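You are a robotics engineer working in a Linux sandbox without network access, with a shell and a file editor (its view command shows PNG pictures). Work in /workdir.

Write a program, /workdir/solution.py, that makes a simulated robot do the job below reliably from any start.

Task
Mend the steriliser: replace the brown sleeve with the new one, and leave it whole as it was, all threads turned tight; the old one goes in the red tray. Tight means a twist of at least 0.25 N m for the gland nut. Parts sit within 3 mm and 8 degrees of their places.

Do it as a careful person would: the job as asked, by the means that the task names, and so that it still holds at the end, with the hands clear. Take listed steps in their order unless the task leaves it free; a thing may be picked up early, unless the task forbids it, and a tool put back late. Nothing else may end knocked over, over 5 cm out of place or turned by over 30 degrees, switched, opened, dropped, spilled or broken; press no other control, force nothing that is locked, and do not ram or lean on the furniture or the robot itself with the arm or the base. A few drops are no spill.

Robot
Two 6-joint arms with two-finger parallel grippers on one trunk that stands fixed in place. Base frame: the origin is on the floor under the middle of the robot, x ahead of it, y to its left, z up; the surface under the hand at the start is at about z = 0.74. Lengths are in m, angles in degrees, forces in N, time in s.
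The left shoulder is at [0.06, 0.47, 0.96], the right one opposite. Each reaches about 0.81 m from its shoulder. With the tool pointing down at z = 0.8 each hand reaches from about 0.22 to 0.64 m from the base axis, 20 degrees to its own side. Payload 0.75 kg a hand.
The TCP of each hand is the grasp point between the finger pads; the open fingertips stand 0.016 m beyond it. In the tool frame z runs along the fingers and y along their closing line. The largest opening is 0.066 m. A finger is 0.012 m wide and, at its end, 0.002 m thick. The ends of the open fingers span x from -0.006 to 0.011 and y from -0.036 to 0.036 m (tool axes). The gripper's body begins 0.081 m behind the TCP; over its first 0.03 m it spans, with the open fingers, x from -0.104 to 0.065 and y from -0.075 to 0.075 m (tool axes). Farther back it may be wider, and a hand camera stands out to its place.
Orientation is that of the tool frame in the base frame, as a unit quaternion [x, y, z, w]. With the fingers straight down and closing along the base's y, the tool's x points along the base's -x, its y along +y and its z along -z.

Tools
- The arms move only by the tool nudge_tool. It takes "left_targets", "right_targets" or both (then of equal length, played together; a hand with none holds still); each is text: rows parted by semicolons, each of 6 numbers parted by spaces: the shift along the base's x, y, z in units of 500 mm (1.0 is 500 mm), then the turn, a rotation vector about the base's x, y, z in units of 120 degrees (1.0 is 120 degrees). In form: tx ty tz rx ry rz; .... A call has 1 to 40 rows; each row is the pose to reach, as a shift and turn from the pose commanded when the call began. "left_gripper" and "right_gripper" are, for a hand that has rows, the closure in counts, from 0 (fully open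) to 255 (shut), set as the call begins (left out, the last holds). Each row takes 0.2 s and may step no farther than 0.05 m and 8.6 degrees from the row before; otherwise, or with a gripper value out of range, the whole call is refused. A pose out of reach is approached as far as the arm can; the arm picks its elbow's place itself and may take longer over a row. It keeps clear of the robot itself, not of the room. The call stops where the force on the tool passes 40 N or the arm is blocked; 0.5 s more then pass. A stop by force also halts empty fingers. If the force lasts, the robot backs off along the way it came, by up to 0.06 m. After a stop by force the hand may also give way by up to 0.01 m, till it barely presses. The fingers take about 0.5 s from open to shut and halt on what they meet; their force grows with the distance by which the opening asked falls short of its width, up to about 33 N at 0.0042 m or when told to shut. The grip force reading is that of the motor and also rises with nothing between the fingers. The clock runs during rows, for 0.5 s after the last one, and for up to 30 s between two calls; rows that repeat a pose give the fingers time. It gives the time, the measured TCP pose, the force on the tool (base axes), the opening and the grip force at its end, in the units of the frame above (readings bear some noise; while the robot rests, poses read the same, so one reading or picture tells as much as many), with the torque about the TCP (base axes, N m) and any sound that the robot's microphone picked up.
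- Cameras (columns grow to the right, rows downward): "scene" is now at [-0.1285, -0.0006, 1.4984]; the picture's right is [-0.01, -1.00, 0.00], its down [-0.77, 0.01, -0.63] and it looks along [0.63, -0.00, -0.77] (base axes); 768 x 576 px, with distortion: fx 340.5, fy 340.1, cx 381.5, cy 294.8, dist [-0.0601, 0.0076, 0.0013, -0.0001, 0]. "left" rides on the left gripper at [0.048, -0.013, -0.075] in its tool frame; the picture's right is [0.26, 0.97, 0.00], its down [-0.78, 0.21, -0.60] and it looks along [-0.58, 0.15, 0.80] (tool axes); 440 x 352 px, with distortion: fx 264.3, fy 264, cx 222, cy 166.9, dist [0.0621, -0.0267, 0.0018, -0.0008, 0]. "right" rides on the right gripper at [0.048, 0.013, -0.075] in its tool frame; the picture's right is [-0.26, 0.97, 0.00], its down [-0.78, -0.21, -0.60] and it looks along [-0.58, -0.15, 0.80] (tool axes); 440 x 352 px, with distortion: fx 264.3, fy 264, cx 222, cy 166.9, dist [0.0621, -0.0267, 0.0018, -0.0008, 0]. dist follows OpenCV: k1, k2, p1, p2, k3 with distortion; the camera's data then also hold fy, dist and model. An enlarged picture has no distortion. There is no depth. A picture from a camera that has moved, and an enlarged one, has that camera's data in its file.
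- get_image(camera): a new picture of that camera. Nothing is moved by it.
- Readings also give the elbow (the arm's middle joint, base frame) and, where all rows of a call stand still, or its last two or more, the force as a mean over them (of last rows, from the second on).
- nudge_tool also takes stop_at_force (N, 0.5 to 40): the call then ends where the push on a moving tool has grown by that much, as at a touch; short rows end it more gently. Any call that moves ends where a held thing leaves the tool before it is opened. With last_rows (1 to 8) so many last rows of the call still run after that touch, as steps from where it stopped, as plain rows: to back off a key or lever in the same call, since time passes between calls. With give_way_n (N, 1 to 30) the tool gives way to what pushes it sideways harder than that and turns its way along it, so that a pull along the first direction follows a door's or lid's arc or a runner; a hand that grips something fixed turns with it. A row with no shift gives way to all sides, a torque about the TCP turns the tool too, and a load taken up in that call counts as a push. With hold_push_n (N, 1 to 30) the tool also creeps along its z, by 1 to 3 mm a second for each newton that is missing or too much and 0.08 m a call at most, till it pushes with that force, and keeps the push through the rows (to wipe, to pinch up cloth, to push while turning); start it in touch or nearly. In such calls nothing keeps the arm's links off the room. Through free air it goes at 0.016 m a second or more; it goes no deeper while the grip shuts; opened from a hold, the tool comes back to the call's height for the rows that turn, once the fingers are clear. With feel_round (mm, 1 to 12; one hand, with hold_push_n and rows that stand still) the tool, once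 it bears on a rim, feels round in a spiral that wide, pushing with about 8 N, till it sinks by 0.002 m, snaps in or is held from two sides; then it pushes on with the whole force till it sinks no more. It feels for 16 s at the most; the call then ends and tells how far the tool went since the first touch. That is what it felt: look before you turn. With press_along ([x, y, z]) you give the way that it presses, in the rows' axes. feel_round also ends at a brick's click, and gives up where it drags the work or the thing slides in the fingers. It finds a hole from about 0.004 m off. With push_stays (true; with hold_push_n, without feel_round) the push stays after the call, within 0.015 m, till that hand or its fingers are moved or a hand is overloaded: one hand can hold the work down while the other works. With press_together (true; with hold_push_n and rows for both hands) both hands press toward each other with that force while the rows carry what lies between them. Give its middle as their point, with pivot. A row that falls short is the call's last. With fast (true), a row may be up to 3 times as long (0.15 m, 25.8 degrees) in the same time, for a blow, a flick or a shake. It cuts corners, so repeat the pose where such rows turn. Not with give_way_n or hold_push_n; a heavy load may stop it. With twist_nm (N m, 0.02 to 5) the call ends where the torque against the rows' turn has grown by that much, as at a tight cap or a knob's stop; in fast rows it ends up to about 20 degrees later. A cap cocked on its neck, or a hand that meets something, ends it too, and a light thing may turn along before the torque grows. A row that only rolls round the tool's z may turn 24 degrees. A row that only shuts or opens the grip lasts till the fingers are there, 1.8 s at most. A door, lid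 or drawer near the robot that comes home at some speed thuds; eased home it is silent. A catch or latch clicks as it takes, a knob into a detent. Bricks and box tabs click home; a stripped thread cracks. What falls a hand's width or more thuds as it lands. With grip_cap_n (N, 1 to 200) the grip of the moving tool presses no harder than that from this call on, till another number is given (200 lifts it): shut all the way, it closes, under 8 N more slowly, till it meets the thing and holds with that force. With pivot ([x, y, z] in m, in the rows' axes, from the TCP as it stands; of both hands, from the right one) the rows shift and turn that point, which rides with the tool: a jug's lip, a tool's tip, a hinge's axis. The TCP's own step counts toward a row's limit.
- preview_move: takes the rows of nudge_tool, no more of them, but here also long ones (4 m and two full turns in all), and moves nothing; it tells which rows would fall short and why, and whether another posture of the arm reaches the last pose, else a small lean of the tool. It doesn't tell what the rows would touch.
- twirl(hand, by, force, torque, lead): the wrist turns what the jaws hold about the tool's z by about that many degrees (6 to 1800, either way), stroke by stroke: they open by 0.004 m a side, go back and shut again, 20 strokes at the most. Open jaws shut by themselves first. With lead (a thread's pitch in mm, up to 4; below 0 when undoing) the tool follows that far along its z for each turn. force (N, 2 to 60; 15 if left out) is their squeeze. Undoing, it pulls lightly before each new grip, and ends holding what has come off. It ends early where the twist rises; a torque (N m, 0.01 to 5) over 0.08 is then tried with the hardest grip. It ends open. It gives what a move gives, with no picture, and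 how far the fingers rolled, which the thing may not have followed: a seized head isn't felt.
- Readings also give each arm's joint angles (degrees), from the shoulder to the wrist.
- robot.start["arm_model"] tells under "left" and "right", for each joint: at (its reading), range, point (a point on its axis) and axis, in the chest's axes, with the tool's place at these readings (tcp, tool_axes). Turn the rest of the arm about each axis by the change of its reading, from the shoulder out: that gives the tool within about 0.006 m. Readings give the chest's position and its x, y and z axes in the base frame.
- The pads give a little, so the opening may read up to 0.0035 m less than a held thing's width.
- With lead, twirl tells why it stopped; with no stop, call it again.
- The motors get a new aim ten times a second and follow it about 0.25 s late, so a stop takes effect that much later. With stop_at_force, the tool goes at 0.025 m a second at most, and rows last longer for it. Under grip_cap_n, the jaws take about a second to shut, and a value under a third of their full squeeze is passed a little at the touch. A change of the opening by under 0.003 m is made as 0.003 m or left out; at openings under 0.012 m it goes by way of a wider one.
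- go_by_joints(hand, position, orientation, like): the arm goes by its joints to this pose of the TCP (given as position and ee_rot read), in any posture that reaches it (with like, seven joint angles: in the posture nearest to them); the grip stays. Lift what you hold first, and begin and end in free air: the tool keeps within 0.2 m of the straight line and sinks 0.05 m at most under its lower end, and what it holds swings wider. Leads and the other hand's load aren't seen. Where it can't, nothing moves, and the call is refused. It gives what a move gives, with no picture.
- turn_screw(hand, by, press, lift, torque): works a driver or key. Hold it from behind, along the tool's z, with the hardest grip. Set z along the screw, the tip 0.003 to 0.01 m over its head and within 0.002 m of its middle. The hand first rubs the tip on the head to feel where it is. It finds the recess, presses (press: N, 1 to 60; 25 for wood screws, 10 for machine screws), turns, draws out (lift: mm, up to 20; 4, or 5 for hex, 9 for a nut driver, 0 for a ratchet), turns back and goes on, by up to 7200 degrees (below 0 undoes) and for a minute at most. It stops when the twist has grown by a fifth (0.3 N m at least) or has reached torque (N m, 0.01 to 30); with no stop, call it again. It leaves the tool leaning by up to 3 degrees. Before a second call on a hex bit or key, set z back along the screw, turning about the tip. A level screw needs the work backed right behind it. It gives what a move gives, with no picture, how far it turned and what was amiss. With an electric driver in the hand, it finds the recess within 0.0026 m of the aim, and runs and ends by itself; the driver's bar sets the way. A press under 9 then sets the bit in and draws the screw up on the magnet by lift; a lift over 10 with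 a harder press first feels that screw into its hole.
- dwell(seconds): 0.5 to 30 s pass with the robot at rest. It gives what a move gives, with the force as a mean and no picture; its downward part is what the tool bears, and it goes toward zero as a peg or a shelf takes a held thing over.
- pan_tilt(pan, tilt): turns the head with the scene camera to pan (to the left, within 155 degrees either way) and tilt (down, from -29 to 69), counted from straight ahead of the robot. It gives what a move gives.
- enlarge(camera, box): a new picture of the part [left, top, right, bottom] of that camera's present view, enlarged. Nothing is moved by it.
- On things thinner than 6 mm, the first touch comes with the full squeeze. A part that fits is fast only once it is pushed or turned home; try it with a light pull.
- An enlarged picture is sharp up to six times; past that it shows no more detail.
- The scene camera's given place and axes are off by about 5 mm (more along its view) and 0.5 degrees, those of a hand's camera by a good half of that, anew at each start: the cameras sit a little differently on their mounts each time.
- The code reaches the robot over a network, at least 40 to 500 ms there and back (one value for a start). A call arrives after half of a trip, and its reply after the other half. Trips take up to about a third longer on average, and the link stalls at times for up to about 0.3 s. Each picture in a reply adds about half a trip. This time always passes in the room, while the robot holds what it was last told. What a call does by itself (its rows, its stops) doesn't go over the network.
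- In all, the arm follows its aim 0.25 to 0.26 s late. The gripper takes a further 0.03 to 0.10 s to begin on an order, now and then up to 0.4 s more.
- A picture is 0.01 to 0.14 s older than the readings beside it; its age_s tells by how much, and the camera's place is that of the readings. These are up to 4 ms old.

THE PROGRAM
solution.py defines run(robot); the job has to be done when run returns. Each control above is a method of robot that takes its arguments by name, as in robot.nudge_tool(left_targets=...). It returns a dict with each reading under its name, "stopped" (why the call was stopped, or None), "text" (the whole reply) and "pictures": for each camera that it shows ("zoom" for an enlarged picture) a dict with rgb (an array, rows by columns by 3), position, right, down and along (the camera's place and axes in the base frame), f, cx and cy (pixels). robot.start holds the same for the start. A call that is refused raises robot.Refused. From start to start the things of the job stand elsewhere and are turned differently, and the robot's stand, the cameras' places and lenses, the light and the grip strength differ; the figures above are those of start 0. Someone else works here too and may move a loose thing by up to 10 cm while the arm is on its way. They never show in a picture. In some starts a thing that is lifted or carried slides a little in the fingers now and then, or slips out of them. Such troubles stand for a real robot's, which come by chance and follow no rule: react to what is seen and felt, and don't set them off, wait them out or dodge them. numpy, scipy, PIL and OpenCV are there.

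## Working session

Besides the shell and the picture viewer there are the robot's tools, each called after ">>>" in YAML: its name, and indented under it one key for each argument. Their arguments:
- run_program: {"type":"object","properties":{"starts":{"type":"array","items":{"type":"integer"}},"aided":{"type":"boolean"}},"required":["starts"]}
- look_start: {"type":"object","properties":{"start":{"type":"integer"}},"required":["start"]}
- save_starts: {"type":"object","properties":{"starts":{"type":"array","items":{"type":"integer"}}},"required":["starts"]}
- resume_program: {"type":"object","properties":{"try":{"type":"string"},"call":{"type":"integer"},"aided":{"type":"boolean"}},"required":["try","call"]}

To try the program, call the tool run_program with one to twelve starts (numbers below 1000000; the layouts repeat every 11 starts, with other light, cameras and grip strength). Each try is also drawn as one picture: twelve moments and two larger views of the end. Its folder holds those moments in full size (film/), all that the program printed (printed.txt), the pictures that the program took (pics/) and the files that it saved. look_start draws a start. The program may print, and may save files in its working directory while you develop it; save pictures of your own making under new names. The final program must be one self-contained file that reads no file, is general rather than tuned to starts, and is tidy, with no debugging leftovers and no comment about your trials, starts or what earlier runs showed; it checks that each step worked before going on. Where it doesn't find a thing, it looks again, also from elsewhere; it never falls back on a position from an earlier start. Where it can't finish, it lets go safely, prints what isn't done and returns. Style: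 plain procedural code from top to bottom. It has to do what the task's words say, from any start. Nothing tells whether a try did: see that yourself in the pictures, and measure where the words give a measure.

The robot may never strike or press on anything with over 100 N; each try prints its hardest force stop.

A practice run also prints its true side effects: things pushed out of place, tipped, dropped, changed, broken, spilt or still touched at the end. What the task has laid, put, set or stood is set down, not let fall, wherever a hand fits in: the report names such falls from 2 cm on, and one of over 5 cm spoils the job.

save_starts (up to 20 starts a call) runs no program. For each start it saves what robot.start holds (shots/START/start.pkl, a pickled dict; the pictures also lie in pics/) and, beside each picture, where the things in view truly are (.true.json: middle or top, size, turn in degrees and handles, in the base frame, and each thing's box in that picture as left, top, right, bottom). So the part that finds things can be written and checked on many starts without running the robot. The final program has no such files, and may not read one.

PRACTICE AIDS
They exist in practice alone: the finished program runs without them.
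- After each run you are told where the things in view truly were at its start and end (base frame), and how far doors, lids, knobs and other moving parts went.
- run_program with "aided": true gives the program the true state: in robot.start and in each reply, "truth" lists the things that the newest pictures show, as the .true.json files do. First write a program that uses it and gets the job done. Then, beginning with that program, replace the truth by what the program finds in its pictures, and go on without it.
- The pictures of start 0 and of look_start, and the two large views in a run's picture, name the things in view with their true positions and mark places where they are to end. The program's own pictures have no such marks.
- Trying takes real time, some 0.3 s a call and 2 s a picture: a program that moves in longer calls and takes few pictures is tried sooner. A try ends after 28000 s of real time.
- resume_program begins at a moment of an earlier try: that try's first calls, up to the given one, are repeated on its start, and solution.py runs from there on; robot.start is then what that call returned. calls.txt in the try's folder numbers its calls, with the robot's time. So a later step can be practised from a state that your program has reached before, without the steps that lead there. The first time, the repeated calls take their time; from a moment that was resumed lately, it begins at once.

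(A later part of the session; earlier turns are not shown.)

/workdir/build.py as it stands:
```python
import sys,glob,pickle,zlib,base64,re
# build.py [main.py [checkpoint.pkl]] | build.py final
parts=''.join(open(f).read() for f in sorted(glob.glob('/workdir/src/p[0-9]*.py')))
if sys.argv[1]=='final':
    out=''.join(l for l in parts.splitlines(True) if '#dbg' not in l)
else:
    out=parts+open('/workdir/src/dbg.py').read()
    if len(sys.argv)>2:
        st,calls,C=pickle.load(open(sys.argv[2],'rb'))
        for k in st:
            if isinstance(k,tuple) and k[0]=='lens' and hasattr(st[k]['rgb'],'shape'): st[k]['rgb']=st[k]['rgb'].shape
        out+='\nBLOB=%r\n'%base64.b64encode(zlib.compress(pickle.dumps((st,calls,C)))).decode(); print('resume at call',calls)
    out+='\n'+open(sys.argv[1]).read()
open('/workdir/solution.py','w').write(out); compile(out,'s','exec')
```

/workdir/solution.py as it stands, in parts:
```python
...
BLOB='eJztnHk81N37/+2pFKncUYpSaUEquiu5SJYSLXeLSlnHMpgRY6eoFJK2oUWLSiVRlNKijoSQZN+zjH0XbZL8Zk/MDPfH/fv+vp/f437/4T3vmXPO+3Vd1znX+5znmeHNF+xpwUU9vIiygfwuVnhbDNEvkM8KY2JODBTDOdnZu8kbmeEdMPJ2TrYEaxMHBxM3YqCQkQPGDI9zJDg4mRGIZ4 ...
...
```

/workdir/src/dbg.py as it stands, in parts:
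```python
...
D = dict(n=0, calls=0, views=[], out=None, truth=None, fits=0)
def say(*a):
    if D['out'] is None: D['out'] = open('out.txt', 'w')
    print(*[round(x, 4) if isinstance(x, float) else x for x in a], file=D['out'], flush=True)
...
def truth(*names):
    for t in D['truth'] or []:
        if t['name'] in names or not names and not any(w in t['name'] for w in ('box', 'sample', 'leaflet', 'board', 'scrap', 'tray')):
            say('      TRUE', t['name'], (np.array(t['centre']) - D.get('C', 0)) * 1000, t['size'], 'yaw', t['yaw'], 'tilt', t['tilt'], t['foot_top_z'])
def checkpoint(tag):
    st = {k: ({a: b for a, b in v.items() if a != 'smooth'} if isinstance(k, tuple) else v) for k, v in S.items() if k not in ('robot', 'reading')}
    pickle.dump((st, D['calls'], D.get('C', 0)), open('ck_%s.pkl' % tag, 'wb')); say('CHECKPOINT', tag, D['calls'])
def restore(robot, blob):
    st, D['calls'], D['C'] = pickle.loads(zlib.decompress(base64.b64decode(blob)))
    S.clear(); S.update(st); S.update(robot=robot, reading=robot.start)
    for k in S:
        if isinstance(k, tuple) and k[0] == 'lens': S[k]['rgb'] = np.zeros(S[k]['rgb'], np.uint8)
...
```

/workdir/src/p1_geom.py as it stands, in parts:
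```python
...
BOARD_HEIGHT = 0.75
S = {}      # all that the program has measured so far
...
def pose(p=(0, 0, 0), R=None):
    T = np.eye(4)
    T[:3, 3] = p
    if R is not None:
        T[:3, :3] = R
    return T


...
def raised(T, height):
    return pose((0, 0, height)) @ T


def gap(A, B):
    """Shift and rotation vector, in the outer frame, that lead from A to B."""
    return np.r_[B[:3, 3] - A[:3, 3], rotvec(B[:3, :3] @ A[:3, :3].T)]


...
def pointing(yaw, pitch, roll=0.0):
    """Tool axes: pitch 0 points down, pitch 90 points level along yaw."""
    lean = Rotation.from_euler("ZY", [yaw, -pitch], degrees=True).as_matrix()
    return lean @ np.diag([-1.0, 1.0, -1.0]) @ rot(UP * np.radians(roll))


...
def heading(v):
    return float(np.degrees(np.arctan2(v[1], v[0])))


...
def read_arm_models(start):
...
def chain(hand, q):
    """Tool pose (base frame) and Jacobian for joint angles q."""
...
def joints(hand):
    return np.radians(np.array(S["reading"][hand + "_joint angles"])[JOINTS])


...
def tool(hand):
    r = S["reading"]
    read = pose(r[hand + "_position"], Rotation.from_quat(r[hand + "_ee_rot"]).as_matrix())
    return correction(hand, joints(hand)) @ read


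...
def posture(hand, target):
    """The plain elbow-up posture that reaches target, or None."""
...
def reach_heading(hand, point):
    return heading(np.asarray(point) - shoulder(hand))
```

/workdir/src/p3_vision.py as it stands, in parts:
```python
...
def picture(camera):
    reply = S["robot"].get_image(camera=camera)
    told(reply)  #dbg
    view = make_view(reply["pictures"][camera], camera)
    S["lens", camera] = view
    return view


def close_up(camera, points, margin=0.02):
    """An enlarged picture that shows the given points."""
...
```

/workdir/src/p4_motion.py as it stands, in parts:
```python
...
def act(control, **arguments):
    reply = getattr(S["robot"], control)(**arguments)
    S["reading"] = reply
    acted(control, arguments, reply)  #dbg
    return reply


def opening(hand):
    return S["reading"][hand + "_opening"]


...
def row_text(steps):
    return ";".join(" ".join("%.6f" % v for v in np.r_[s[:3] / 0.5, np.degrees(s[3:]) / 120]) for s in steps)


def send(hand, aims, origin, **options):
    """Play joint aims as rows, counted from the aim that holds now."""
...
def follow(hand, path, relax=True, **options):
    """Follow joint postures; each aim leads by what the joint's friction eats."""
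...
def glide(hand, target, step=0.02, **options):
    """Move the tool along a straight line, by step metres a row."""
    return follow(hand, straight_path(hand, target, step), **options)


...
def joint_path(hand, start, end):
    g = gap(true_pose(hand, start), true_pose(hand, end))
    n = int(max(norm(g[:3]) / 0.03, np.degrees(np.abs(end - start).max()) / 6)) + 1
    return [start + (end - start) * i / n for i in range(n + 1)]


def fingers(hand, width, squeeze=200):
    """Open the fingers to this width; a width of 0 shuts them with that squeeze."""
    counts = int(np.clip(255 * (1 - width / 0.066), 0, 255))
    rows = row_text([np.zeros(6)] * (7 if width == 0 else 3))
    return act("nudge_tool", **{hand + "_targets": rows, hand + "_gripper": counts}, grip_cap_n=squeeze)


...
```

```bash
cd /workdir; cat dev/m1.py dev/m2.py dev/m3.py dev/lib.py; cat mont.py vm.py; cat runs/009_start2/out.txt | tail -60 | cut -c1-260
```

```text
def run(robot):
    true_origin(robot)
    get_ready(robot)
    say('board', inv(S['board'])[:3,3]*1000, D['C']*1000, np.degrees(rotvec(S['board'])), 'tray', S['tray'][:3,3]*1000)
    checkpoint('ready')
    h='left'; yaw=reach_heading(h,(0,0,0))
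    T=pose((0,0,0.24),pointing(90,0)); q=posture(h,T)
    if q is None: T=pose((0,0,0.24),pointing(-90,0)); q=posture(h,T)
    follow(h,joint_path(h,joints(h),q)); settle(h,T)
    close_up('scene',[(0,0,.2),(0,0,.36)],0.03)
    T=pose((0,0,0.24),pointing(0,0)); follow(h,joint_path(h,joints(h),posture(h,T))); settle(h,T)
    close_up('scene',[(0,0,.2),(0,0,.36)],0.03)
    for dz,dx in((-.02,0),(.03,0),(0,.01),(0,-.004),(-.003,0)):
        T=pose((dx,0,dz))@T; glide(h,T); settle(h,T)
    rest(h)
def goto(h,T):
    follow(h,joint_path(h,joints(h),posture(h,T)))
def run(robot):
    restore(robot,BLOB)
    h='left'; yaw=reach_heading(h,(0,0,0)); R=pointing(yaw,0)
    goto('right',pose((0,-0.2,0.2),pointing(90,35)))
    goto(h,pose((0,0,0.24),R)); T=pose((0,0,0.176),R); glide(h,raised(T,.035)); settle(h,raised(T,.035)); glide(h,T); settle(h,T)
    picture(h); fingers(h,0); picture(h); truth()
    for i in range(3):
        glide(h,raised(tool(h),0.012),step=0.004,relax=False); close_up('scene',[(0,0,.1),(0,0,.22)]); truth()
    glide(h,raised(T,0.06)); picture(h); picture('right'); close_up('right',[(0,0,.13),(0,0,.25)]); close_up('scene',[(0,0,.1),(0,0,.25)]); truth()
    P=pose((-0.13,0.06,0.022),pointing(reach_heading(h,(-0.13,0.06,0)),0))
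    glide(h,raised(P,0.21),step=.03); glide(h,raised(P,0.02),step=.03); settle(h,raised(P,.02)); glide(h,raised(P,-0.002),step=0.004)
    close_up('scene',[(-.13,.06,0),(-.13,.06,.06)]); truth()
    fingers(h,0.066); glide(h,raised(P,0.06)); picture(h); truth(); glide(h,raised(P,0.22),step=.04)
    close_up('right',[(0,0,.13),(0,0,.19)]); close_up('scene',[(0,0,.1),(0,0,.2)]); truth()
    checkpoint('cover')
def goto(h,T):
    follow(h,joint_path(h,joints(h),posture(h,T)))
def run(robot):
    restore(robot,BLOB)
    h='left'; yaw=reach_heading(h,(0,0,0)); G=pose((0,0,-0.009))
    T=pose((0,0,0.175),pointing(yaw,40))@G
    goto(h,raised(T,0.06)); fingers(h,0.05); glide(h,raised(T,.02)); settle(h,raised(T,.02),tries=2); glide(h,T); settle(h,T,tries=2)
    fingers(h,0,20); close_up('right',[(0,0,.13),(0,0,.2)]); truth('lamp tube')
    glide(h,raised(T,0.07),step=0.008,relax=False); close_up('right',[(0,0,.13),(0,0,.27)]); truth('lamp tube','brown sleeve')
    glide(h,raised(T,0.155),step=0.008); close_up('right',[(0,0,.13),(0,0,.22)]); close_up('scene',[(0,0,.13),(0,0,.35)]); picture('right'); truth('lamp tube','brown sleeve')
    P=pose(LAMP_CUP+(0.175+0.155,),pointing(reach_heading(h,LAMP_CUP+(0,))-0,30+10))@G
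    say(np.degrees(posture(h,P)),np.degrees(posture(h,raised(P,-.18))))
    glide(h,P,step=.03); glide(h,raised(P,-0.11),step=.02);  settle(h,raised(P,-0.11),tries=2); close_up('scene',[LAMP_CUP+(0,),LAMP_CUP+(.22,)]); truth('lamp tube')
    glide(h,raised(P,-0.19),step=0.005,stop_at_force=8); close_up('scene',[LAMP_CUP+(0,),LAMP_CUP+(.22,)]); truth('lamp tube')
    fingers(h,0.05); glide(h,raised(tool(h),0.12)); close_up('scene',[LAMP_CUP+(0,),LAMP_CUP+(.22,)]); truth('lamp tube')
    T=pose((0,0,0.155),pointing(yaw,0))
    goto(h,raised(T,.07)); fingers(h,0.066); glide(h,raised(T,.025)); settle(h,raised(T,.025),tries=2); glide(h,T); settle(h,T,tries=2)
    close_up('right',[(0,0,.13),(0,0,.19)]); picture(h)
    checkpoint('nut')
    for i in range(2):
        act('twirl',hand=h,by=-400,force=30,lead=-2); close_up('right',[(0,0,.13),(0,0,.19)]); truth('gland nut','lamp chamber','brown sleeve'); say(np.degrees(joints(h)))
import glob,sys
exec(''.join(open(f).read() for f in sorted(glob.glob('/workdir/src/p[0-9]*.py')))+open('/workdir/src/dbg.py').read())
sys.path.insert(0,'/workdir')
from mont import mont
D['out']=sys.stdout; D['draw']=False
def keep(view): view['id']=0
def rdir(run): return sorted(glob.glob(f'/workdir/runs/{run}*'))[-1]
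def lv(run,i):
    v=pickle.load(open(f'{rdir(run)}/v{i:03d}.pkl','rb')); v['smooth']=cv2.GaussianBlur(16*np.sqrt(v['rgb'].astype(np.float32)+4),(0,0),0.9); return v
def lck(run,tag):
    st,c,D['C']=pickle.load(open(f'{rdir(run)}/ck_{tag}.pkl','rb')); S.clear(); S.update(st)
def lstart(s):
    st=pickle.load(open(f'/workdir/shots/{s}/start.pkl','rb')); S.clear(); S.update(reading=st,whole=True,head=np.eye(4),board=pose((0,0,-BOARD_HEIGHT))); read_arm_models(st); return st
import sys,cv2,numpy as np
def mont(files,cols,w,out='/workdir/pics/m.png'):
    ims=[]
    for f in files:
        im=cv2.imread(f) if isinstance(f,str) else f
        h=int(w*0.78); s=min(w/im.shape[1],h/im.shape[0]); im=cv2.resize(im,None,fx=s,fy=s,interpolation=cv2.INTER_AREA if s<1 else cv2.INTER_CUBIC)
        c=np.zeros((h,w,3),np.uint8); c[:min(h,im.shape[0]),:min(w,im.shape[1])]=im[:h,:w]
        if isinstance(f,str): cv2.putText(c,f.split('/')[-1][:-4],(3,14),0,0.5,(0,255,255),1)
        ims.append(c)
    while len(ims)%cols: ims.append(ims[0]*0)
    cv2.imwrite(out,np.vstack([np.hstack(ims[i:i+cols]) for i in range(0,len(ims),cols)]))
if __name__=='__main__': mont(sys.argv[3:],int(sys.argv[1]),int(sys.argv[2]))
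import sys,pickle,glob,cv2,numpy as np
from mont import mont
run=sorted(glob.glob(f'/workdir/runs/{sys.argv[1]}*'))[-1]; ims=[]
for i in sys.argv[4:]:
    v=pickle.load(open(f'{run}/v{int(i):03d}.pkl','rb')); im=(255*(v['rgb'][...,::-1]/255.)**.8).astype(np.uint8)
    if v['camera']!='scene': im=im[::-1,::-1].copy()
    cv2.putText(im,i,(5,25),0,.8,(0,255,255),2); ims.append(im)
mont(ims,int(sys.argv[2]),int(sys.argv[3]))
  #85 t191 nudge_ l  p [ -4.2   2.4 244. ] F [-0.2, 0.5, -0.9] Tz 0.02 o 0.0655 0.1
  #86 t192 nudge_ l {'left_gripper': 61, 'grip_cap_n': 200} p [ -4.2   2.3 244.1] F [-0.3, 0.0, 0.3] Tz -0.01 o 0.0505 0.1
  #87 t195 nudge_ l  p [ -5.8   3.6 201.7] F [-0.1, -0.1, 1.3] Tz 0.02 o 0.0505 0.0
settle left [ 1.29  0.03  0.2   0.09 -0.04  0.26]
  #88 t197 nudge_ l  p [ -5.3   4.1 201.1] F [-1.0, 0.0, 0.2] Tz -0.01 o 0.0505 0.0
settle left [ 0.84 -0.39  0.83 -0.08 -0.29 -0.14]
  #89 t199 nudge_ l  p [ -3.4   3.4 202.9] F [-0.4, 0.8, -0.6] Tz -0.02 o 0.0505 0.1
  #90 t201 nudge_ l  p [ -4.5   2.7 183.7] F [0.3, -0.8, 0.7] Tz -0.01 o 0.0505 0.0
settle left [ 0.03  0.99 -1.77  0.4  -0.01  0.29]
  #91 t203 nudge_ l  p [ -4.9   4.9 180.3] F [-2.2, 1.2, -0.6] Tz 0.01 o 0.0505 0.1
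settle left [ 0.44 -1.22  1.57 -0.28  0.12 -0.3 ]
  #92 t205 nudge_ l  p [ -5.2   3.2 181.3] F [-2.3, 1.4, -0.7] Tz 0.0 o 0.0505 0.0
  #93 t208 nudge_ l {'left_gripper': 255, 'grip_cap_n': 20} p [ -5.    2.9 181.7] F [-3.7, 1.1, 0.4] Tz -0.03 o 0.0268 15.5
      TRUE lamp tube [  1.   1. 107.] [0.028, 0.028, 0.148] yaw -89.0 tilt 0 [0.783, 0.931]
  #95 t213 nudge_ l  p [ -2.6   3.3 242.7] F [-1.2, -0.1, -3.6] Tz -0.01 o 0.0268 15.8
      TRUE lamp tube [  2.   1. 156.] [0.028, 0.028, 0.148] yaw -87.0 tilt 1 [0.831, 0.98]
      TRUE brown sleeve [ 0.  0. 92.] [0.031, 0.031, 0.146] yaw -90.0 tilt 0 [0.769, 0.915]
  #97 t218 nudge_ l  p [ -1.4   1.  339.8] F [4.3, -3.0, 0.7] Tz 0.0 o 0.0268 15.9
      TRUE lamp tube [  3.  -2. 252.] [0.028, 0.028, 0.148] yaw -87.0 tilt 1 [0.928, 1.077]
      TRUE brown sleeve [ 0.  0. 92.] [0.031, 0.031, 0.146] yaw -90.0 tilt 0 [0.769, 0.915]
[ 23.8  -29.97 121.46  -0.68  50.59  -0.  ] [ 23.83 -14.59 147.42  -0.88   9.25   0.22]
  #101 t223 nudge_ l  p [-82.2 178.6 345.9] F [1.3, -0.1, 1.3] Tz 0.02 o 0.0268 15.5
  #102 t226 nudge_ l  p [-80.2 176.8 227.6] F [0.4, -0.5, 0.0] Tz 0.02 o 0.0268 15.7
settle left [-0.11  0.51 -0.66 -0.07 -0.02 -0.09]
  #103 t228 nudge_ l  p [-81.4 177.9 225.3] F [3.4, -1.8, 0.8] Tz 0.01 o 0.0268 15.8
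settle left [ 1.15 -0.61  1.57 -0.05 -0.39 -0.05]
  #104 t230 nudge_ l  p [-81.2 177.7 225.8] F [2.8, -1.6, -1.0] Tz 0.02 o 0.0268 15.9
      TRUE lamp tube [-78. 176. 139.] [0.028, 0.028, 0.148] yaw -71.0 tilt 2 [0.814, 0.963]
  #106 t235 nudge_ l {'stop_at_force': 8} p [-78.5 176.4 160.8] F [0.6, 0.4, 2.2] Tz 0.02 o 0.0268 15.6 stopped in row 18 (left hand): the force on the tool changed by as much as was asked; the commanded pose now lies on the row's line, as far along as the too
      TRUE lamp tube [-74. 175.  74.] [0.028, 0.028, 0.148] yaw -71.0 tilt 1 [0.75, 0.898]
  #108 t238 nudge_ l {'left_gripper': 61, 'grip_cap_n': 200} p [-80.2 176.6 159. ] F [-0.8, -1.1, -0.9] Tz 0.0 o 0.0507 0.2
  #109 t241 nudge_ l  p [-78.6 175.2 277.3] F [2.1, -0.4, 0.7] Tz 0.02 o 0.0507 0.1
      TRUE lamp tube [-75. 175.  74.] [0.028, 0.028, 0.148] yaw -71.0 tilt 0 [0.75, 0.898]
  #111 t246 nudge_ l  p [ -0.4   1.7 223.1] F [-1.9, 3.3, -0.7] Tz -0.01 o 0.0507 0.1
  #112 t248 nudge_ l {'left_gripper': 0, 'grip_cap_n': 200} p [  0.2   1.8 223.4] F [-2.2, 0.9, -0.7] Tz 0.02 o 0.0657 0.1
  #113 t250 nudge_ l  p [  0.5  -0.5 179.6] F [3.1, -2.0, 1.2] Tz 0.0 o 0.0657 0.2
settle left [-0.48  0.49  0.42  0.05 -0.14  0.06]
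  #114 t252 nudge_ l  p [ -0.1   0.5 176.4] F [3.9, -3.3, 1.2] Tz 0.0 o 0.0657 0.0
settle left [ 0.14 -0.53  3.65 -0.27 -0.03  0.17]
  #115 t255 nudge_ l  p [ -2.    0.5 177.1] F [-3.6, 3.2, -1.8] Tz -0.01 o 0.0657 0.0
  #116 t257 nudge_ l  p [  1.6   0.1 162.4] F [-1.0, 0.1, 0.7] Tz 0.02 o 0.0657 0.1
settle left [-1.57 -0.08 -7.39  0.36  0.72 -0.08]
  #117 t259 nudge_ l  p [ -0.9  -0.4 154.1] F [2.4, -1.8, 0.1] Tz -0.02 o 0.0657 0.1
settle left [0.92 0.42 0.87 0.12 0.08 0.26]
  #118 t261 nudge_ l  p [ -1.6   1.3 154.4] F [-4.0, 3.9, -1.2] Tz 0.0 o 0.0657 0.0
CHECKPOINT nut 120
  #121 t308 twirl l {'by': -400, 'force': 30, 'lead': -2} p [  0.3  -0.1 156. ] F [-0.7, 0.2, -0.3] Tz -0.01 o 0.0655 0.0 fingers rolled: -400.0 strokes: 4
      TRUE gland nut [  0.   1. 152.] [0.046, 0.046, 0.026] yaw -53.0 tilt 0 [0.889, 0.915]
      TRUE brown sleeve [ 0.  1. 92.] [0.031, 0.031, 0.146] yaw -90.0 tilt 0 [0.769, 0.915]
      TRUE lamp chamber [ 0.  1. 72.] [0.13, 0.1, 0.145] yaw -90.0 tilt 0 [0.75, 0.895]
[39.2 30.8 74.9 -0.9 76.6 38.8]
  #123 t365 twirl l {'by': -400, 'force': 30, 'lead': -2} p [  0.5   2.  156.9] F [-1.2, 0.9, -0.7] Tz 0.0 o 0.0659 0.0 fingers rolled: -400.0 strokes: 4
      TRUE gland nut [  0.   2. 154.] [0.046, 0.046, 0.026] yaw -15.0 tilt 0 [0.891, 0.917]
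      TRUE brown sleeve [ 0.  2. 92.] [0.031, 0.031, 0.146] yaw -90.0 tilt 0 [0.769, 0.915]
      TRUE lamp chamber [ 0.  2. 72.] [0.13, 0.1, 0.145] yaw -90.0 tilt 0 [0.75, 0.895]
[38.8 30.7 74.9 -0.5 76.9 93.5]
```

View /workdir/start0/pics/000_scene.png

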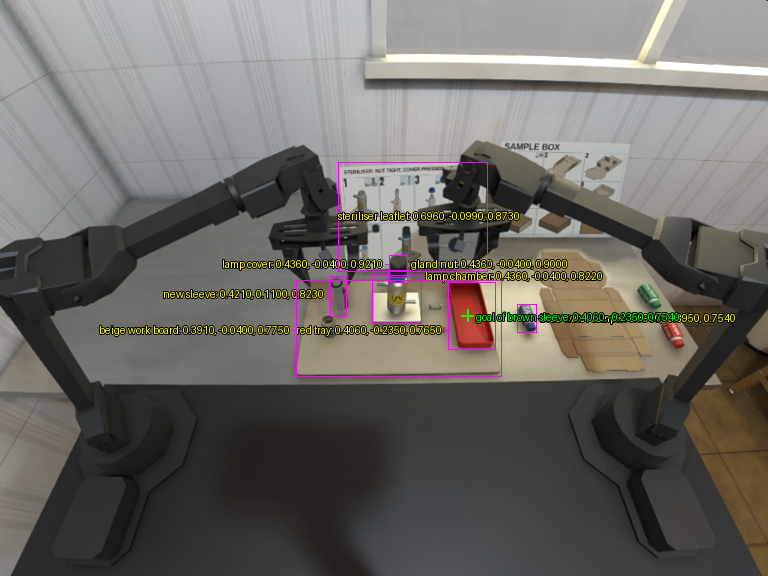

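```bash
cd /workdir; tail -8 runs/009_start2/calls.txt | cut -c1-200; cat > dev/m4.py <<'EOF'
def goto(h,T):
    follow(h,joint_path(h,joints(h),posture(h,T)))
def roll(h,degrees,**o):
    axis=chain(h,joints(h))[0][:3,2]
    n=int(abs(degrees)/23)+1
    return act('nudge_tool',**{h+'_targets':row_text([np.r_[0,0,0,axis*np.radians(degrees)*(i+1)/n] for i in range(n)])},**o)
def run(robot):
    restore(robot,BLOB); D['calls']=124
    h='left'; yaw=reach_heading(h,(0,0,0))
    say(robot.start.get('text'))
    S['reading']=robot.dwell(seconds=0.5); D['calls']+=1
    say(np.degrees(joints(h)), np.degrees(S[h]['limits'][5]), S[h]['axes'][5], S[h]['tool'][:3,2])
    try:
        roll(h,150-np.degrees(joints(h)[5])); say(np.degrees(joints(h)))
    except robot.Refused as e: say('REF',e)
    for i in range(3):
        fingers(h,0); 
        try: roll(h,-300); say(np.degrees(joints(h)))
        except robot.Refused as e: say('REF',e); break
        z=tool(h)[2,3]
        act('nudge_tool',left_targets=row_text([np.r_[0,0,d,0,0,0] for d in (.004,.008,.008,.008)]))
        close_up('right',[(0,0,.13),(0,0,.19)]); truth('gland nut','lamp chamber','brown sleeve')
        if tool(h)[2,3]-z>0.004: break
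        act('nudge_tool',left_targets=row_text([np.r_[0,0,-d,0,0,0] for d in (.0065,.0065)]))
        fingers(h,0.066); roll(h,300)
    checkpoint('off')
EOF
python3 build.py dev/m4.py runs/009_start2/ck_nut.pkl
```

```text
117 258.8 s nudge_tool
118 260.8 s nudge_tool
119 261.4 s enlarge
120 262.1 s get_image
121 307.5 s twirl
122 308.0 s enlarge
123 365.2 s twirl
124 365.6 s enlarge
resume at call 120
```

>>> resume_program:
  try: "009_start2"
  call: 124
  aided: true

```text
start 2: the program ran to its end; ended at 407 s after 23 calls; force stops 0; side effects: uv chamber was pushed out of place; picture: runs/010_start2/film.png
truly, at the start (base frame, m): new sleeve middle [0.538, 0.267, 0.823], turned 131.0 degrees; gland nut middle [0.436, 0.16, 0.9], turned -90.0 degrees; lamp cover middle [0.436, 0.16, 0.921], turned -90.0 degrees; scrap top [0.406, -0.035, 0.754], turned -90.0 degrees; lamp chamber middle [0.436, 0.16, 0.822], turned -90.0 degrees; red tray middle [0.406, -0.035, 0.765], turned -90.0 degrees; beige work board middle [0.391, 0.16, 0.775], turned -90.0 degrees; blue water sample middle [0.396, -0.195, 0.754], turned -178.0 degrees; steriliser leaflet middle [0.706, 0.232, 0.873], turned -88.0 degrees; brown sample box left front ear middle [0.309, -0.282, 0.741], turned to -0.0 degrees (shut 90.0, open 0.0); brown sample box left side middle [0.399, -0.282, 0.741], turned to 0.0 degrees (shut 90.0, open 0.0); brown sample box left back ear middle [0.487, -0.282, 0.741], turned to 0.0 degrees (shut 90.0, open 0.0)
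truly, at the end (base frame, m): new sleeve middle [0.538, 0.267, 0.823], turned 131.0 degrees; lamp tube middle [0.361, 0.336, 0.824], turned -74.0 degrees; gland nut middle [0.516, 0.135, 0.906], turned -177.0 degrees; lamp cover middle [0.308, 0.22, 0.766], turned -96.0 degrees; scrap top [0.406, -0.035, 0.754], turned -90.0 degrees; lamp chamber middle [0.516, 0.136, 0.822], turned 34.0 degrees; beige work board middle [0.391, 0.16, 0.775], turned -90.0 degrees; red tray middle [0.406, -0.035, 0.765], turned -90.0 degrees; blue water sample middle [0.396, -0.195, 0.754], turned -178.0 degrees; steriliser leaflet middle [0.706, 0.232, 0.873], turned -88.0 degrees; brown sample box left side middle [0.399, -0.282, 0.741], turned to 0.0 degrees (shut 90.0, open 0.0); brown sample box left back ear middle [0.487, -0.282, 0.741], turned to 0.0 degrees (shut 90.0, open 0.0); brown sample box left front ear middle [0.309, -0.282, 0.741], turned to -0.0 degrees (shut 90.0, open 0.0); brown sample box left lid wing middle [0.573, -0.292, 0.741], turned to 0.0 degrees (shut 90.0, open 0.0); brown sample box middle [0.399, -0.385, 0.741], turned -90.0 degrees; brown sample box back wall middle [0.488, -0.385, 0.741], turned to -0.0 degrees (shut 90.0, open 0.0)
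truly, parts that move: brown sample box left front ear turns from 90 (shut) to 0 (open) degrees: -0 at the start, -0 to -0 on the way, -0 at the end; brown sample box left side turns from 90 (shut) to 0 (open) degrees: 0 at the start, 0 to 0 on the way, 0 at the end; brown sample box left back ear turns from 90 (shut) to 0 (open) degrees: 0 at the start, 0 to 0 on the way, 0 at the end; brown sample box left lid wing turns from 90 (shut) to 0 (open) degrees: 0 at the start, 0 to 0 on the way, 0 at the end; brown sample box back wall turns from 90 (shut) to 0 (open) degrees: -0 at the start, -0 to -0 on the way, -0 at the end
```

```bash
cd /workdir; cat runs/010_start2/out.txt | cut -c1-360; ls runs/010_start2; python3 vm.py 010 3 500 $(ls runs/010_start2/v*.pkl | sed 's/.*v\([0-9]*\).pkl/\1/')
```

```text
4.00 times; it has an f, cx and cy of its own
[39.  31.1 76.7 -0.4 75.1 77.3] [-175.  175.] [ 0.01 -0.    1.  ] [-0.01  0.   -1.  ]
  #126 t358 nudge_ l  p [ -3.4   2.5 147.7] F [-4.8, 4.1, -0.7] Tz 0.0 o 0.0657 0.1
[38.4 31.2 75.8  1.1 76.4  3.8]
  #127 t360 nudge_ l {'left_gripper': 255, 'grip_cap_n': 200} p [ -3.1   1.9 147.8] F [-4.1, 2.3, 2.0] Tz 0.01 o 0.0439 26.9
  #128 t363 nudge_ l  p [ -3.1   2.1 146.5] F [-5.2, 3.0, -0.1] Tz -0.06 o 0.0426 23.4 left hand out of reach, approached as far as the arm can: row 9 (row 9: joint 6 at its end (1 is at the shoulder); short by 0.001 m and 21.0 degrees)
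[ 38.3  32.7  73.6   1.5  79.  175.1]
  #129 t365 nudge_ l  p [ -3.8   2.9 146.5] F [-4.9, 1.9, -6.7] Tz 0.0 o 0.0426 23.2
      TRUE gland nut [ -3.   4. 155.] [0.046, 0.046, 0.026] yaw 152.0 tilt 0 [0.892, 0.918]
      TRUE brown sleeve [-3.  4. 92.] [0.031, 0.031, 0.146] yaw -90.0 tilt 0 [0.769, 0.915]
      TRUE lamp chamber [-3.  4. 72.] [0.13, 0.1, 0.145] yaw -90.0 tilt 0 [0.75, 0.895]
  #131 t367 nudge_ l  p [ -3.6   2.9 146.4] F [-2.2, 0.7, 3.8] Tz -0.03 o 0.0426 23.3
  #132 t370 nudge_ l {'left_gripper': 0, 'grip_cap_n': 200} p [ -3.3   3.4 146.4] F [0.2, -0.6, 0.3] Tz -0.05 o 0.0659 0.1
  #133 t374 nudge_ l  p [ -1.9   3.8 136.2] F [5.8, -5.1, -0.9] Tz 0.01 o 0.0659 0.1
  #134 t376 nudge_ l {'left_gripper': 255, 'grip_cap_n': 200} p [ -2.3   3.2 135.3] F [5.0, -5.2, 0.1] Tz -0.06 o 0.0486 27.4
  #135 t380 nudge_ l  p [ -3.7  -2.7 141.7] F [-0.9, 1.6, -1.0] Tz -0.03 o 0.0 21.5 stopped in row 13 (left hand): the held thing left the tool; the commanded pose is now the measured one
[ 38.4  36.5  68.    2.4  84.8 123.7]
  #136 t382 nudge_ l  p [ -5.   -1.7 144.2] F [-1.2, 1.0, -1.6] Tz 0.0 o 0.0 21.4
      TRUE gland nut [  7.  35. 156.] [0.046, 0.046, 0.026] yaw 10.0 tilt 0 [0.893, 0.919]
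      TRUE brown sleeve [ 7. 35. 92.] [0.031, 0.031, 0.146] yaw 36.0 tilt 0 [0.769, 0.915]
      TRUE lamp chamber [ 7. 35. 72.] [0.13, 0.1, 0.145] yaw 36.0 tilt 0 [0.75, 0.895]
  #138 t384 nudge_ l  p [ -3.5  -2.9 144.2] F [3.3, -3.2, 1.4] Tz 0.02 o 0.0 21.0
  #139 t386 nudge_ l {'left_gripper': 0, 'grip_cap_n': 200} p [ -3.3  -2.6 144.1] F [-0.7, -0.3, -0.2] Tz 0.03 o 0.0659 0.0
  #140 t390 nudge_ l  p [ -3.7  -3.5 141.5] F [4.5, -3.0, 1.0] Tz 0.0 o 0.0659 0.0
  #141 t392 nudge_ l {'left_gripper': 255, 'grip_cap_n': 200} p [ -3.9  -3.4 140.1] F [2.3, -2.0, -0.8] Tz -0.02 o 0.0 20.1
  #142 t396 nudge_ l  p [ -3.8  -1.9 133.2] F [6.2, -5.3, 0.3] Tz 0.01 o 0.0 20.1
[ 38.2  39.4  64.9   2.6  88.3 122.8]
  #143 t398 nudge_ l  p [ -5.3  -0.8 135.6] F [0.6, 0.4, -2.9] Tz -0.05 o 0.0 20.1
      TRUE gland nut [ 73.  -6. 156.] [0.046, 0.046, 0.026] yaw 66.0 tilt 0 [0.893, 0.919]
      TRUE brown sleeve [73. -6. 92.] [0.031, 0.031, 0.146] yaw 35.0 tilt 0 [0.769, 0.915]
      TRUE lamp chamber [73. -6. 72.] [0.13, 0.1, 0.145] yaw 35.0 tilt 0 [0.75, 0.895]
  #145 t400 nudge_ l  p [ -4.2  -1.8 136. ] F [4.6, -3.8, -0.4] Tz 0.0 o 0.0 20.0
  #146 t403 nudge_ l {'left_gripper': 0, 'grip_cap_n': 200} p [ -5.3  -1.  136.6] F [-2.4, 1.5, 2.5] Tz 0.18 o 0.0648 0.0
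  #147 t407 nudge_ l  p [ -3.8  -2.4 134.1] F [6.9, -5.7, -0.8] Tz 0.0 o 0.0655 0.1
CHECKPOINT off 147
calls.txt
ck_off.pkl
film
film.png
out.txt
pics
printed.txt
solution.py
v130.pkl
v137.pkl
v144.pkl
```

View /workdir/pics/m.png

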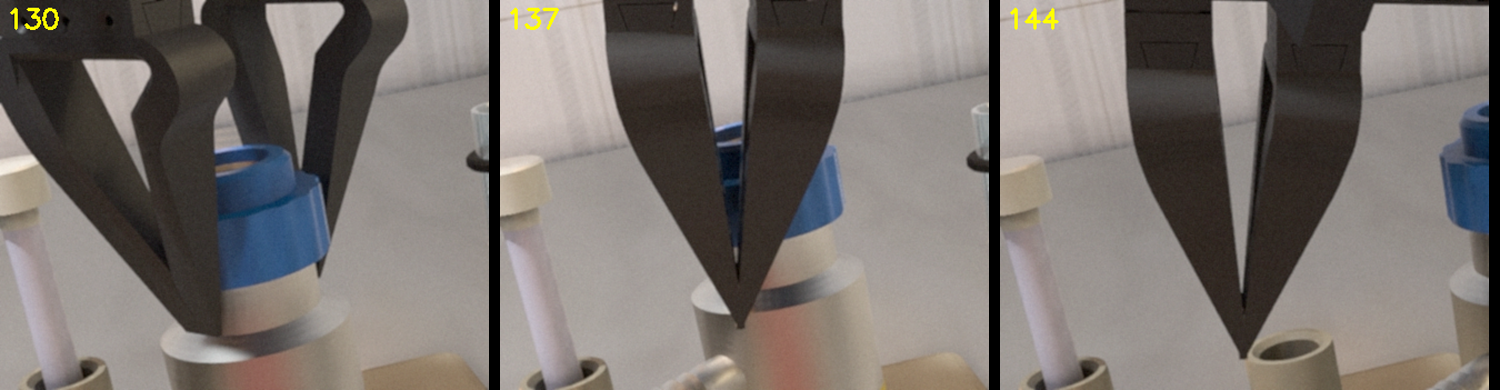

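```bash
cd /workdir; cat > dev/m5.py <<'EOF'
def goto(h,T):
    follow(h,joint_path(h,joints(h),posture(h,T)))
def tc(name):
    return [np.array(t['centre'])-D['C'] for t in D['truth'] if t['name']==name][0]
def run(robot):
    restore(robot,BLOB)
    h='left'; yaw=reach_heading(h,(0,0,0))
    S['reading']=robot.dwell(seconds=0.5); D['calls']+=1
    say(S['reading']['text'][:1500])
    r=act('twirl',hand=h,by=-1400,force=30,lead=-2); close_up('right',[(0,0,.13),(0,0,.19)]); truth('gland nut','lamp chamber','brown sleeve'); say(np.degrees(joints(h)))
    checkpoint('off')
    if opening(h)>0.05: fingers(h,0)
    T=tool(h); glide(h,raised(T,0.045),step=0.005); close_up('right',[(0,0,.13),(0,0,.22)]); picture(h); truth('gland nut','lamp chamber','brown sleeve')
    dz=tool(h)[2,3]-(tc('gland nut')[2]-0.013)
    P=pose((-0.13,-0.02,dz),pointing(reach_heading(h,(-0.13,-0.02,0)),0))
    goto(h,raised(P,0.19)); glide(h,raised(P,0.02),step=.03); glide(h,raised(P,-0.003),step=0.004)
    fingers(h,0.066); glide(h,raised(P,0.06)); picture(h); truth('gland nut'); glide(h,raised(P,0.22),step=.04)
    close_up('right',[(0,0,.13),(0,0,.17)],0.01); close_up('scene',[(0,0,.1),(0,0,.2)]); truth()
    checkpoint('bare')
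EOF
python3 build.py dev/m5.py runs/009_start2/ck_nut.pkl
```

```text
resume at call 120
```

>>> resume_program:
  try: "009_start2"
  call: 120
  aided: true

```text
start 2: the program ran to its end; ended at 378 s after 17 calls; force stops 0; side effects: none; picture: runs/011_start2/film.png
truly, at the start (base frame, m): new sleeve middle [0.538, 0.267, 0.823], turned 131.0 degrees; gland nut middle [0.436, 0.16, 0.9], turned -90.0 degrees; lamp cover middle [0.436, 0.16, 0.921], turned -90.0 degrees; scrap top [0.406, -0.035, 0.754], turned -90.0 degrees; lamp chamber middle [0.436, 0.16, 0.822], turned -90.0 degrees; red tray middle [0.406, -0.035, 0.765], turned -90.0 degrees; beige work board middle [0.391, 0.16, 0.775], turned -90.0 degrees; blue water sample middle [0.396, -0.195, 0.754], turned -178.0 degrees; steriliser leaflet middle [0.706, 0.232, 0.873], turned -88.0 degrees; brown sample box left front ear middle [0.309, -0.282, 0.741], turned to -0.0 degrees (shut 90.0, open 0.0); brown sample box left side middle [0.399, -0.282, 0.741], turned to 0.0 degrees (shut 90.0, open 0.0); brown sample box left back ear middle [0.487, -0.282, 0.741], turned to 0.0 degrees (shut 90.0, open 0.0)
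truly, at the end (base frame, m): new sleeve middle [0.538, 0.267, 0.823], turned 131.0 degrees; lamp tube middle [0.361, 0.335, 0.824], turned -74.0 degrees; gland nut middle [0.399, 0.146, 0.904], turned 176.0 degrees; lamp cover middle [0.308, 0.22, 0.766], turned -96.0 degrees; brown sleeve middle [0.399, 0.145, 0.842], turned -145.0 degrees; scrap top [0.406, -0.035, 0.754], turned -90.0 degrees; red tray middle [0.406, -0.035, 0.765], turned -90.0 degrees; lamp chamber middle [0.399, 0.146, 0.822], turned -146.0 degrees; blue water sample middle [0.396, -0.195, 0.754], turned -178.0 degrees; beige work board middle [0.391, 0.16, 0.775], turned -90.0 degrees; brown sample box left side middle [0.399, -0.282, 0.741], turned to 0.0 degrees (shut 90.0, open 0.0); brown sample box left back ear middle [0.487, -0.282, 0.741], turned to 0.0 degrees (shut 90.0, open 0.0); brown sample box left front ear middle [0.309, -0.282, 0.741], turned to -0.0 degrees (shut 90.0, open 0.0); brown sample box left lid wing middle [0.573, -0.292, 0.741], turned to 0.0 degrees (shut 90.0, open 0.0); steriliser leaflet middle [0.706, 0.232, 0.873], turned -88.0 degrees; brown sample box middle [0.399, -0.385, 0.741], turned -90.0 degrees
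truly, parts that move: brown sample box left front ear turns from 90 (shut) to 0 (open) degrees: -0 at the start, -0 to -0 on the way, -0 at the end; brown sample box left side turns from 90 (shut) to 0 (open) degrees: 0 at the start, 0 to 0 on the way, 0 at the end; brown sample box left back ear turns from 90 (shut) to 0 (open) degrees: 0 at the start, 0 to 0 on the way, 0 at the end; brown sample box left lid wing turns from 90 (shut) to 0 (open) degrees: 0 at the start, 0 to 0 on the way, 0 at the end
```

```bash
cd /workdir; cat runs/011_start2/out.txt | cut -c1-460; python3 vm.py 011 3 500 $(ls runs/011_start2/v*.pkl | sed 's/.*v\([0-9]*\).pkl/\1/')
```

```text
time: 264.6
left_position: [0.4358, 0.167, 0.8959]
left_ee_rot: [0.334, 0.942, 0.01, -0.019]
left_ft_force: [-2.5, 3.1, 0.1]
left_mean force: [-2.46, 2.05, -0.8]
left_torque: [-0.07, -0.13, -0.01]
left_opening: 0.0657
left_grip_force: 0.0
left_joint angles: [39.0, 31.0, 0.0, 76.8, -0.3, 74.8, 0.0]
left_elbow: [0.2199, 0.3411, 1.1872]
right_position: [0.4333, -0.0381, 0.9474]
right_ee_rot: [0.693, -0.651, -0.208, -0.227]
right_ft_force: [0.8, 0.6, 0.4]
right_mean force: [-0.06, 0.04, 0.0]
right_torque: [0.0, 0.01, -0.02]
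right_opening: 0.0659
right_grip_force: 0.1
right_joint angles: [40.2, 29.4, 0.0, 76.7, 33.4, 53.6, -68.8]
right_elbow: [0.2121, -0.3409, 1.1921]
chest position: [-0.0, -0.0001, 0.9598]
chest axes: [[1.0, 0.0, 0.0], [0.0, 1.0, 0.0], [0.0, 0.0, 1.0]]
head pan, tilt: [15.9, 47.7]
  #122 t336 twirl l {'by': -1400, 'force': 30, 'lead': -2} p [ -1.6   2.2 166.2] F [-2.6, 2.5, -1.3] Tz -0.03 o 0.0655 0.1 fingers rolled: -690.0 strokes: 5
      TRUE gland nut [ -1.   2. 154.] [0.046, 0.046, 0.026] yaw -123.0 tilt 0 [0.891, 0.917]
      TRUE brown sleeve [-1.  2. 92.] [0.031, 0.031, 0.146] yaw -90.0 tilt 0 [0.769, 0.915]
      TRUE lamp chamber [-1.  2. 72.] [0.13, 0.1, 0.145] yaw -90.0 tilt 0 [0.75, 0.895]
[ 38.8  29.8  74.5  -0.2  78.2 151.8]
CHECKPOINT off 123
  #124 t339 nudge_ l {'left_gripper': 255, 'grip_cap_n': 200} p [ -1.5   2.2 166.4] F [-3.2, 1.8, -0.3] Tz -0.01 o 0.0445 26.8
  #125 t342 nudge_ l  p [ -4.2   4.4 189.1] F [-1.4, 0.8, -19.2] Tz 0.02 o 0.0445 26.7
      TRUE gland nut [ -3.   5. 176.] [0.046, 0.046, 0.026] yaw -123.0 tilt 1 [0.912, 0.939]
      TRUE brown sleeve [ -4.   5. 114.] [0.031, 0.031, 0.146] yaw -91.0 tilt 1 [0.791, 0.937]
      TRUE lamp chamber [-4.  5. 94.] [0.13, 0.1, 0.145] yaw -91.0 tilt 1 [0.771, 0.918]
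  #128 t347 nudge_ l  p [-41.3  -8.4 170.5] F [-2.0, 1.8, 2.2] Tz -0.07 o 0.0445 26.9 stops so far: 1 stopped in row 12 (left hand): the arm was blocked; the commanded pose is now the measured one
  #129 t351 nudge_ l  p [-83.  -11.8 123.5] F [-5.8, 0.4, -1.9] Tz -0.08 o 0.0 20.4 stops so far: 1 stopped in row 11 (left hand): the held thing left the tool; the commanded pose is now the measured one
  #130 t360 nudge_ l  p [-100.1  -13.1   76.5] F [0.8, -1.2, 1.9] Tz 0.0 o 0.0 21.0 stops so far: 1
  #131 t368 nudge_ l  p [-122.7  -16.3   31. ] F [0.9, -0.8, -0.2] Tz 0.01 o 0.0 20.8 stops so far: 1
  #132 t370 nudge_ l {'left_gripper': 0, 'grip_cap_n': 200} p [-122.5  -16.4   31.1] F [-0.7, 0.8, 0.8] Tz 0.03 o 0.0659 0.0 stops so far: 1
  #133 t372 nudge_ l  p [-129.6  -18.4   79.9] F [0.1, -0.9, -0.9] Tz 0.06 o 0.0659 0.2 stops so far: 1
      TRUE gland nut [-37. -14. 154.] [0.046, 0.046, 0.026] yaw 176.0 tilt 0 [0.891, 0.917]
  #135 t376 nudge_ l  p [-129.   -24.5  244.5] F [3.6, -3.6, 1.3] Tz -0.01 o 0.0659 0.1 stops so far: 1
      TRUE new sleeve [102. 107.  73.] [0.031, 0.031, 0.146] yaw 131.0 tilt 0 [0.75, 0.896]
      TRUE lamp tube [-75. 175.  74.] [0.028, 0.028, 0.148] yaw -74.0 tilt 0 [0.75, 0.898]
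      TRUE gland nut [-37. -14. 154.] [0.046, 0.046, 0.026] yaw 176.0 tilt 0 [0.891, 0.917]
      TRUE lamp cover [-128.   60.   16.] [0.042, 0.042, 0.033] yaw -96.0 tilt 0 [0.75, 0.783]
      TRUE brown sleeve [-37. -15.  92.] [0.031, 0.031, 0.146] yaw -145.0 tilt 0 [0.769, 0.915]
      TRUE lamp chamber [-37. -14.  72.] [0.13, 0.1, 0.145] yaw -146.0 tilt 0 [0.75, 0.895]
CHECKPOINT bare 137
```

View /workdir/pics/m.png

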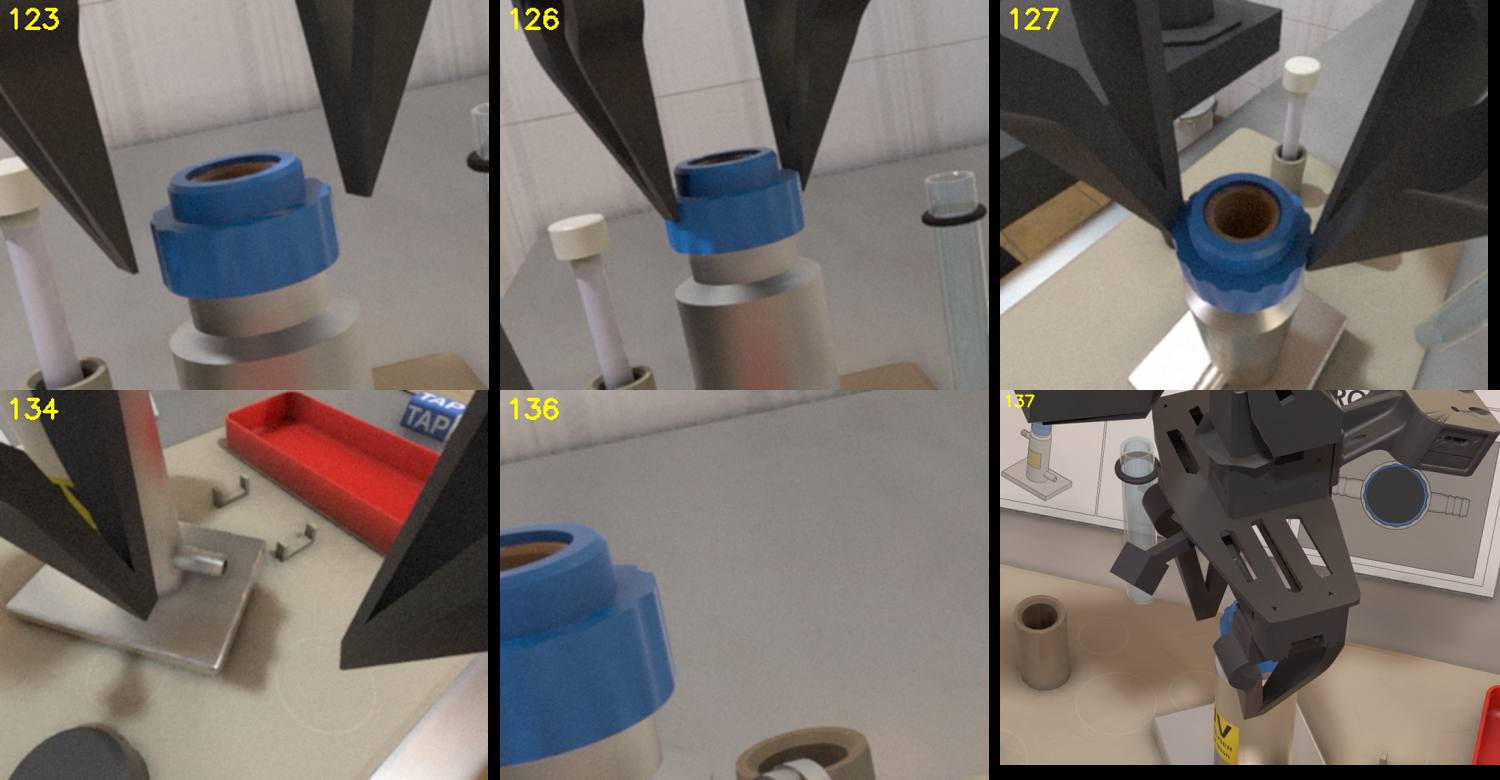

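```bash
cd /workdir; cat > dev/m6.py <<'EOF'
def run(robot):
    S.clear(); S.update(robot=robot, reading=robot.start, whole=True, head=np.eye(4), board=pose((0, 0, -BOARD_HEIGHT)))
    read_arm_models(robot.start); h='left'; A=S[h]; log=[]
    def rd():
        r=S['reading']; return pose(r[h+'_position'],Rotation.from_quat(r[h+'_ee_rot']).as_matrix())
    def note(tag):
        r=S['reading']; q=joints(h); T,J=chain(h,q); F=np.array(r.get(h+'_mean force',r[h+'_ft_force']))
        tau=J.T@np.r_[F,r[h+'_torque']]
        say(tag,'t%.1f'%r['time'],'stretch',np.degrees(A['aim']-q),'mm',gap(T,chain(h,A['aim'])[0])[:3]*1000,'tau',tau,'model',gap(T,rd())*([1000]*3+[57.3]*3))
        log.append((tag,r['time'],A['aim'].copy(),q,F,r[h+'_torque']))
    def go(qs):
        send(h,qs,A['aim']); A['aim']=qs[-1]
    global acted
    acted=lambda *a:None
    A['aim']=joints(h); note('start')
    f=np.radians([.25,.7,.33,.3,.3,.25])*np.array([1,-1,-1,1,1,1])
    def degauss(q,amps,hold):
        go([q+f*a*(-1)**i for i,a in enumerate(amps) for _ in range(hold)]+[q]*2)
    degauss(A['aim'],np.linspace(1.6,.5,12),2); note('degauss')
    for p,pitch in (((.33,.22,1.0),0),((.44,.12,0.98),0),((.46,.10,1.05),40)):
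        q=posture(h,S['board']@pose(p,pointing(heading(np.array(p)-(.06,.47,0)),pitch)))
        say('posture',np.degrees(q))
        go(joint_path(h,A['aim'],q)+[q]*2); note('arrive')
        degauss(q,np.linspace(1.6,.5,12),2); note('degauss 2')
        for s in (1,-1):
            go([q+s*f*4]*3); note('side'); go([q]*3); note('back')
            degauss(q,np.linspace(1.8,.5,14),1); note('degauss 1')
        for s in (1,-1):
            go([q+s*f*4]*3); go([q]*3); note('back')
            degauss(q,np.linspace(1.4,.6,8),2); note('degauss short')
    T=rd(); r=act('go_by_joints',hand=h,position=[round(float(v),4) for v in T[:3,3]],orientation=[float(v) for v in Rotation.from_matrix(T[:3,:3]).as_quat()]); say(r['text'][-300:]); A['aim']=log[-1][3]; note('gbj')
    degauss(A['aim'],np.linspace(1.6,.5,12),2); note('degauss 2')
    act('dwell',seconds=10); note('dwell')
    pickle.dump(log,open('log.pkl','wb'))
EOF
python3 build.py dev/m6.py
```

```text
(no output)
```

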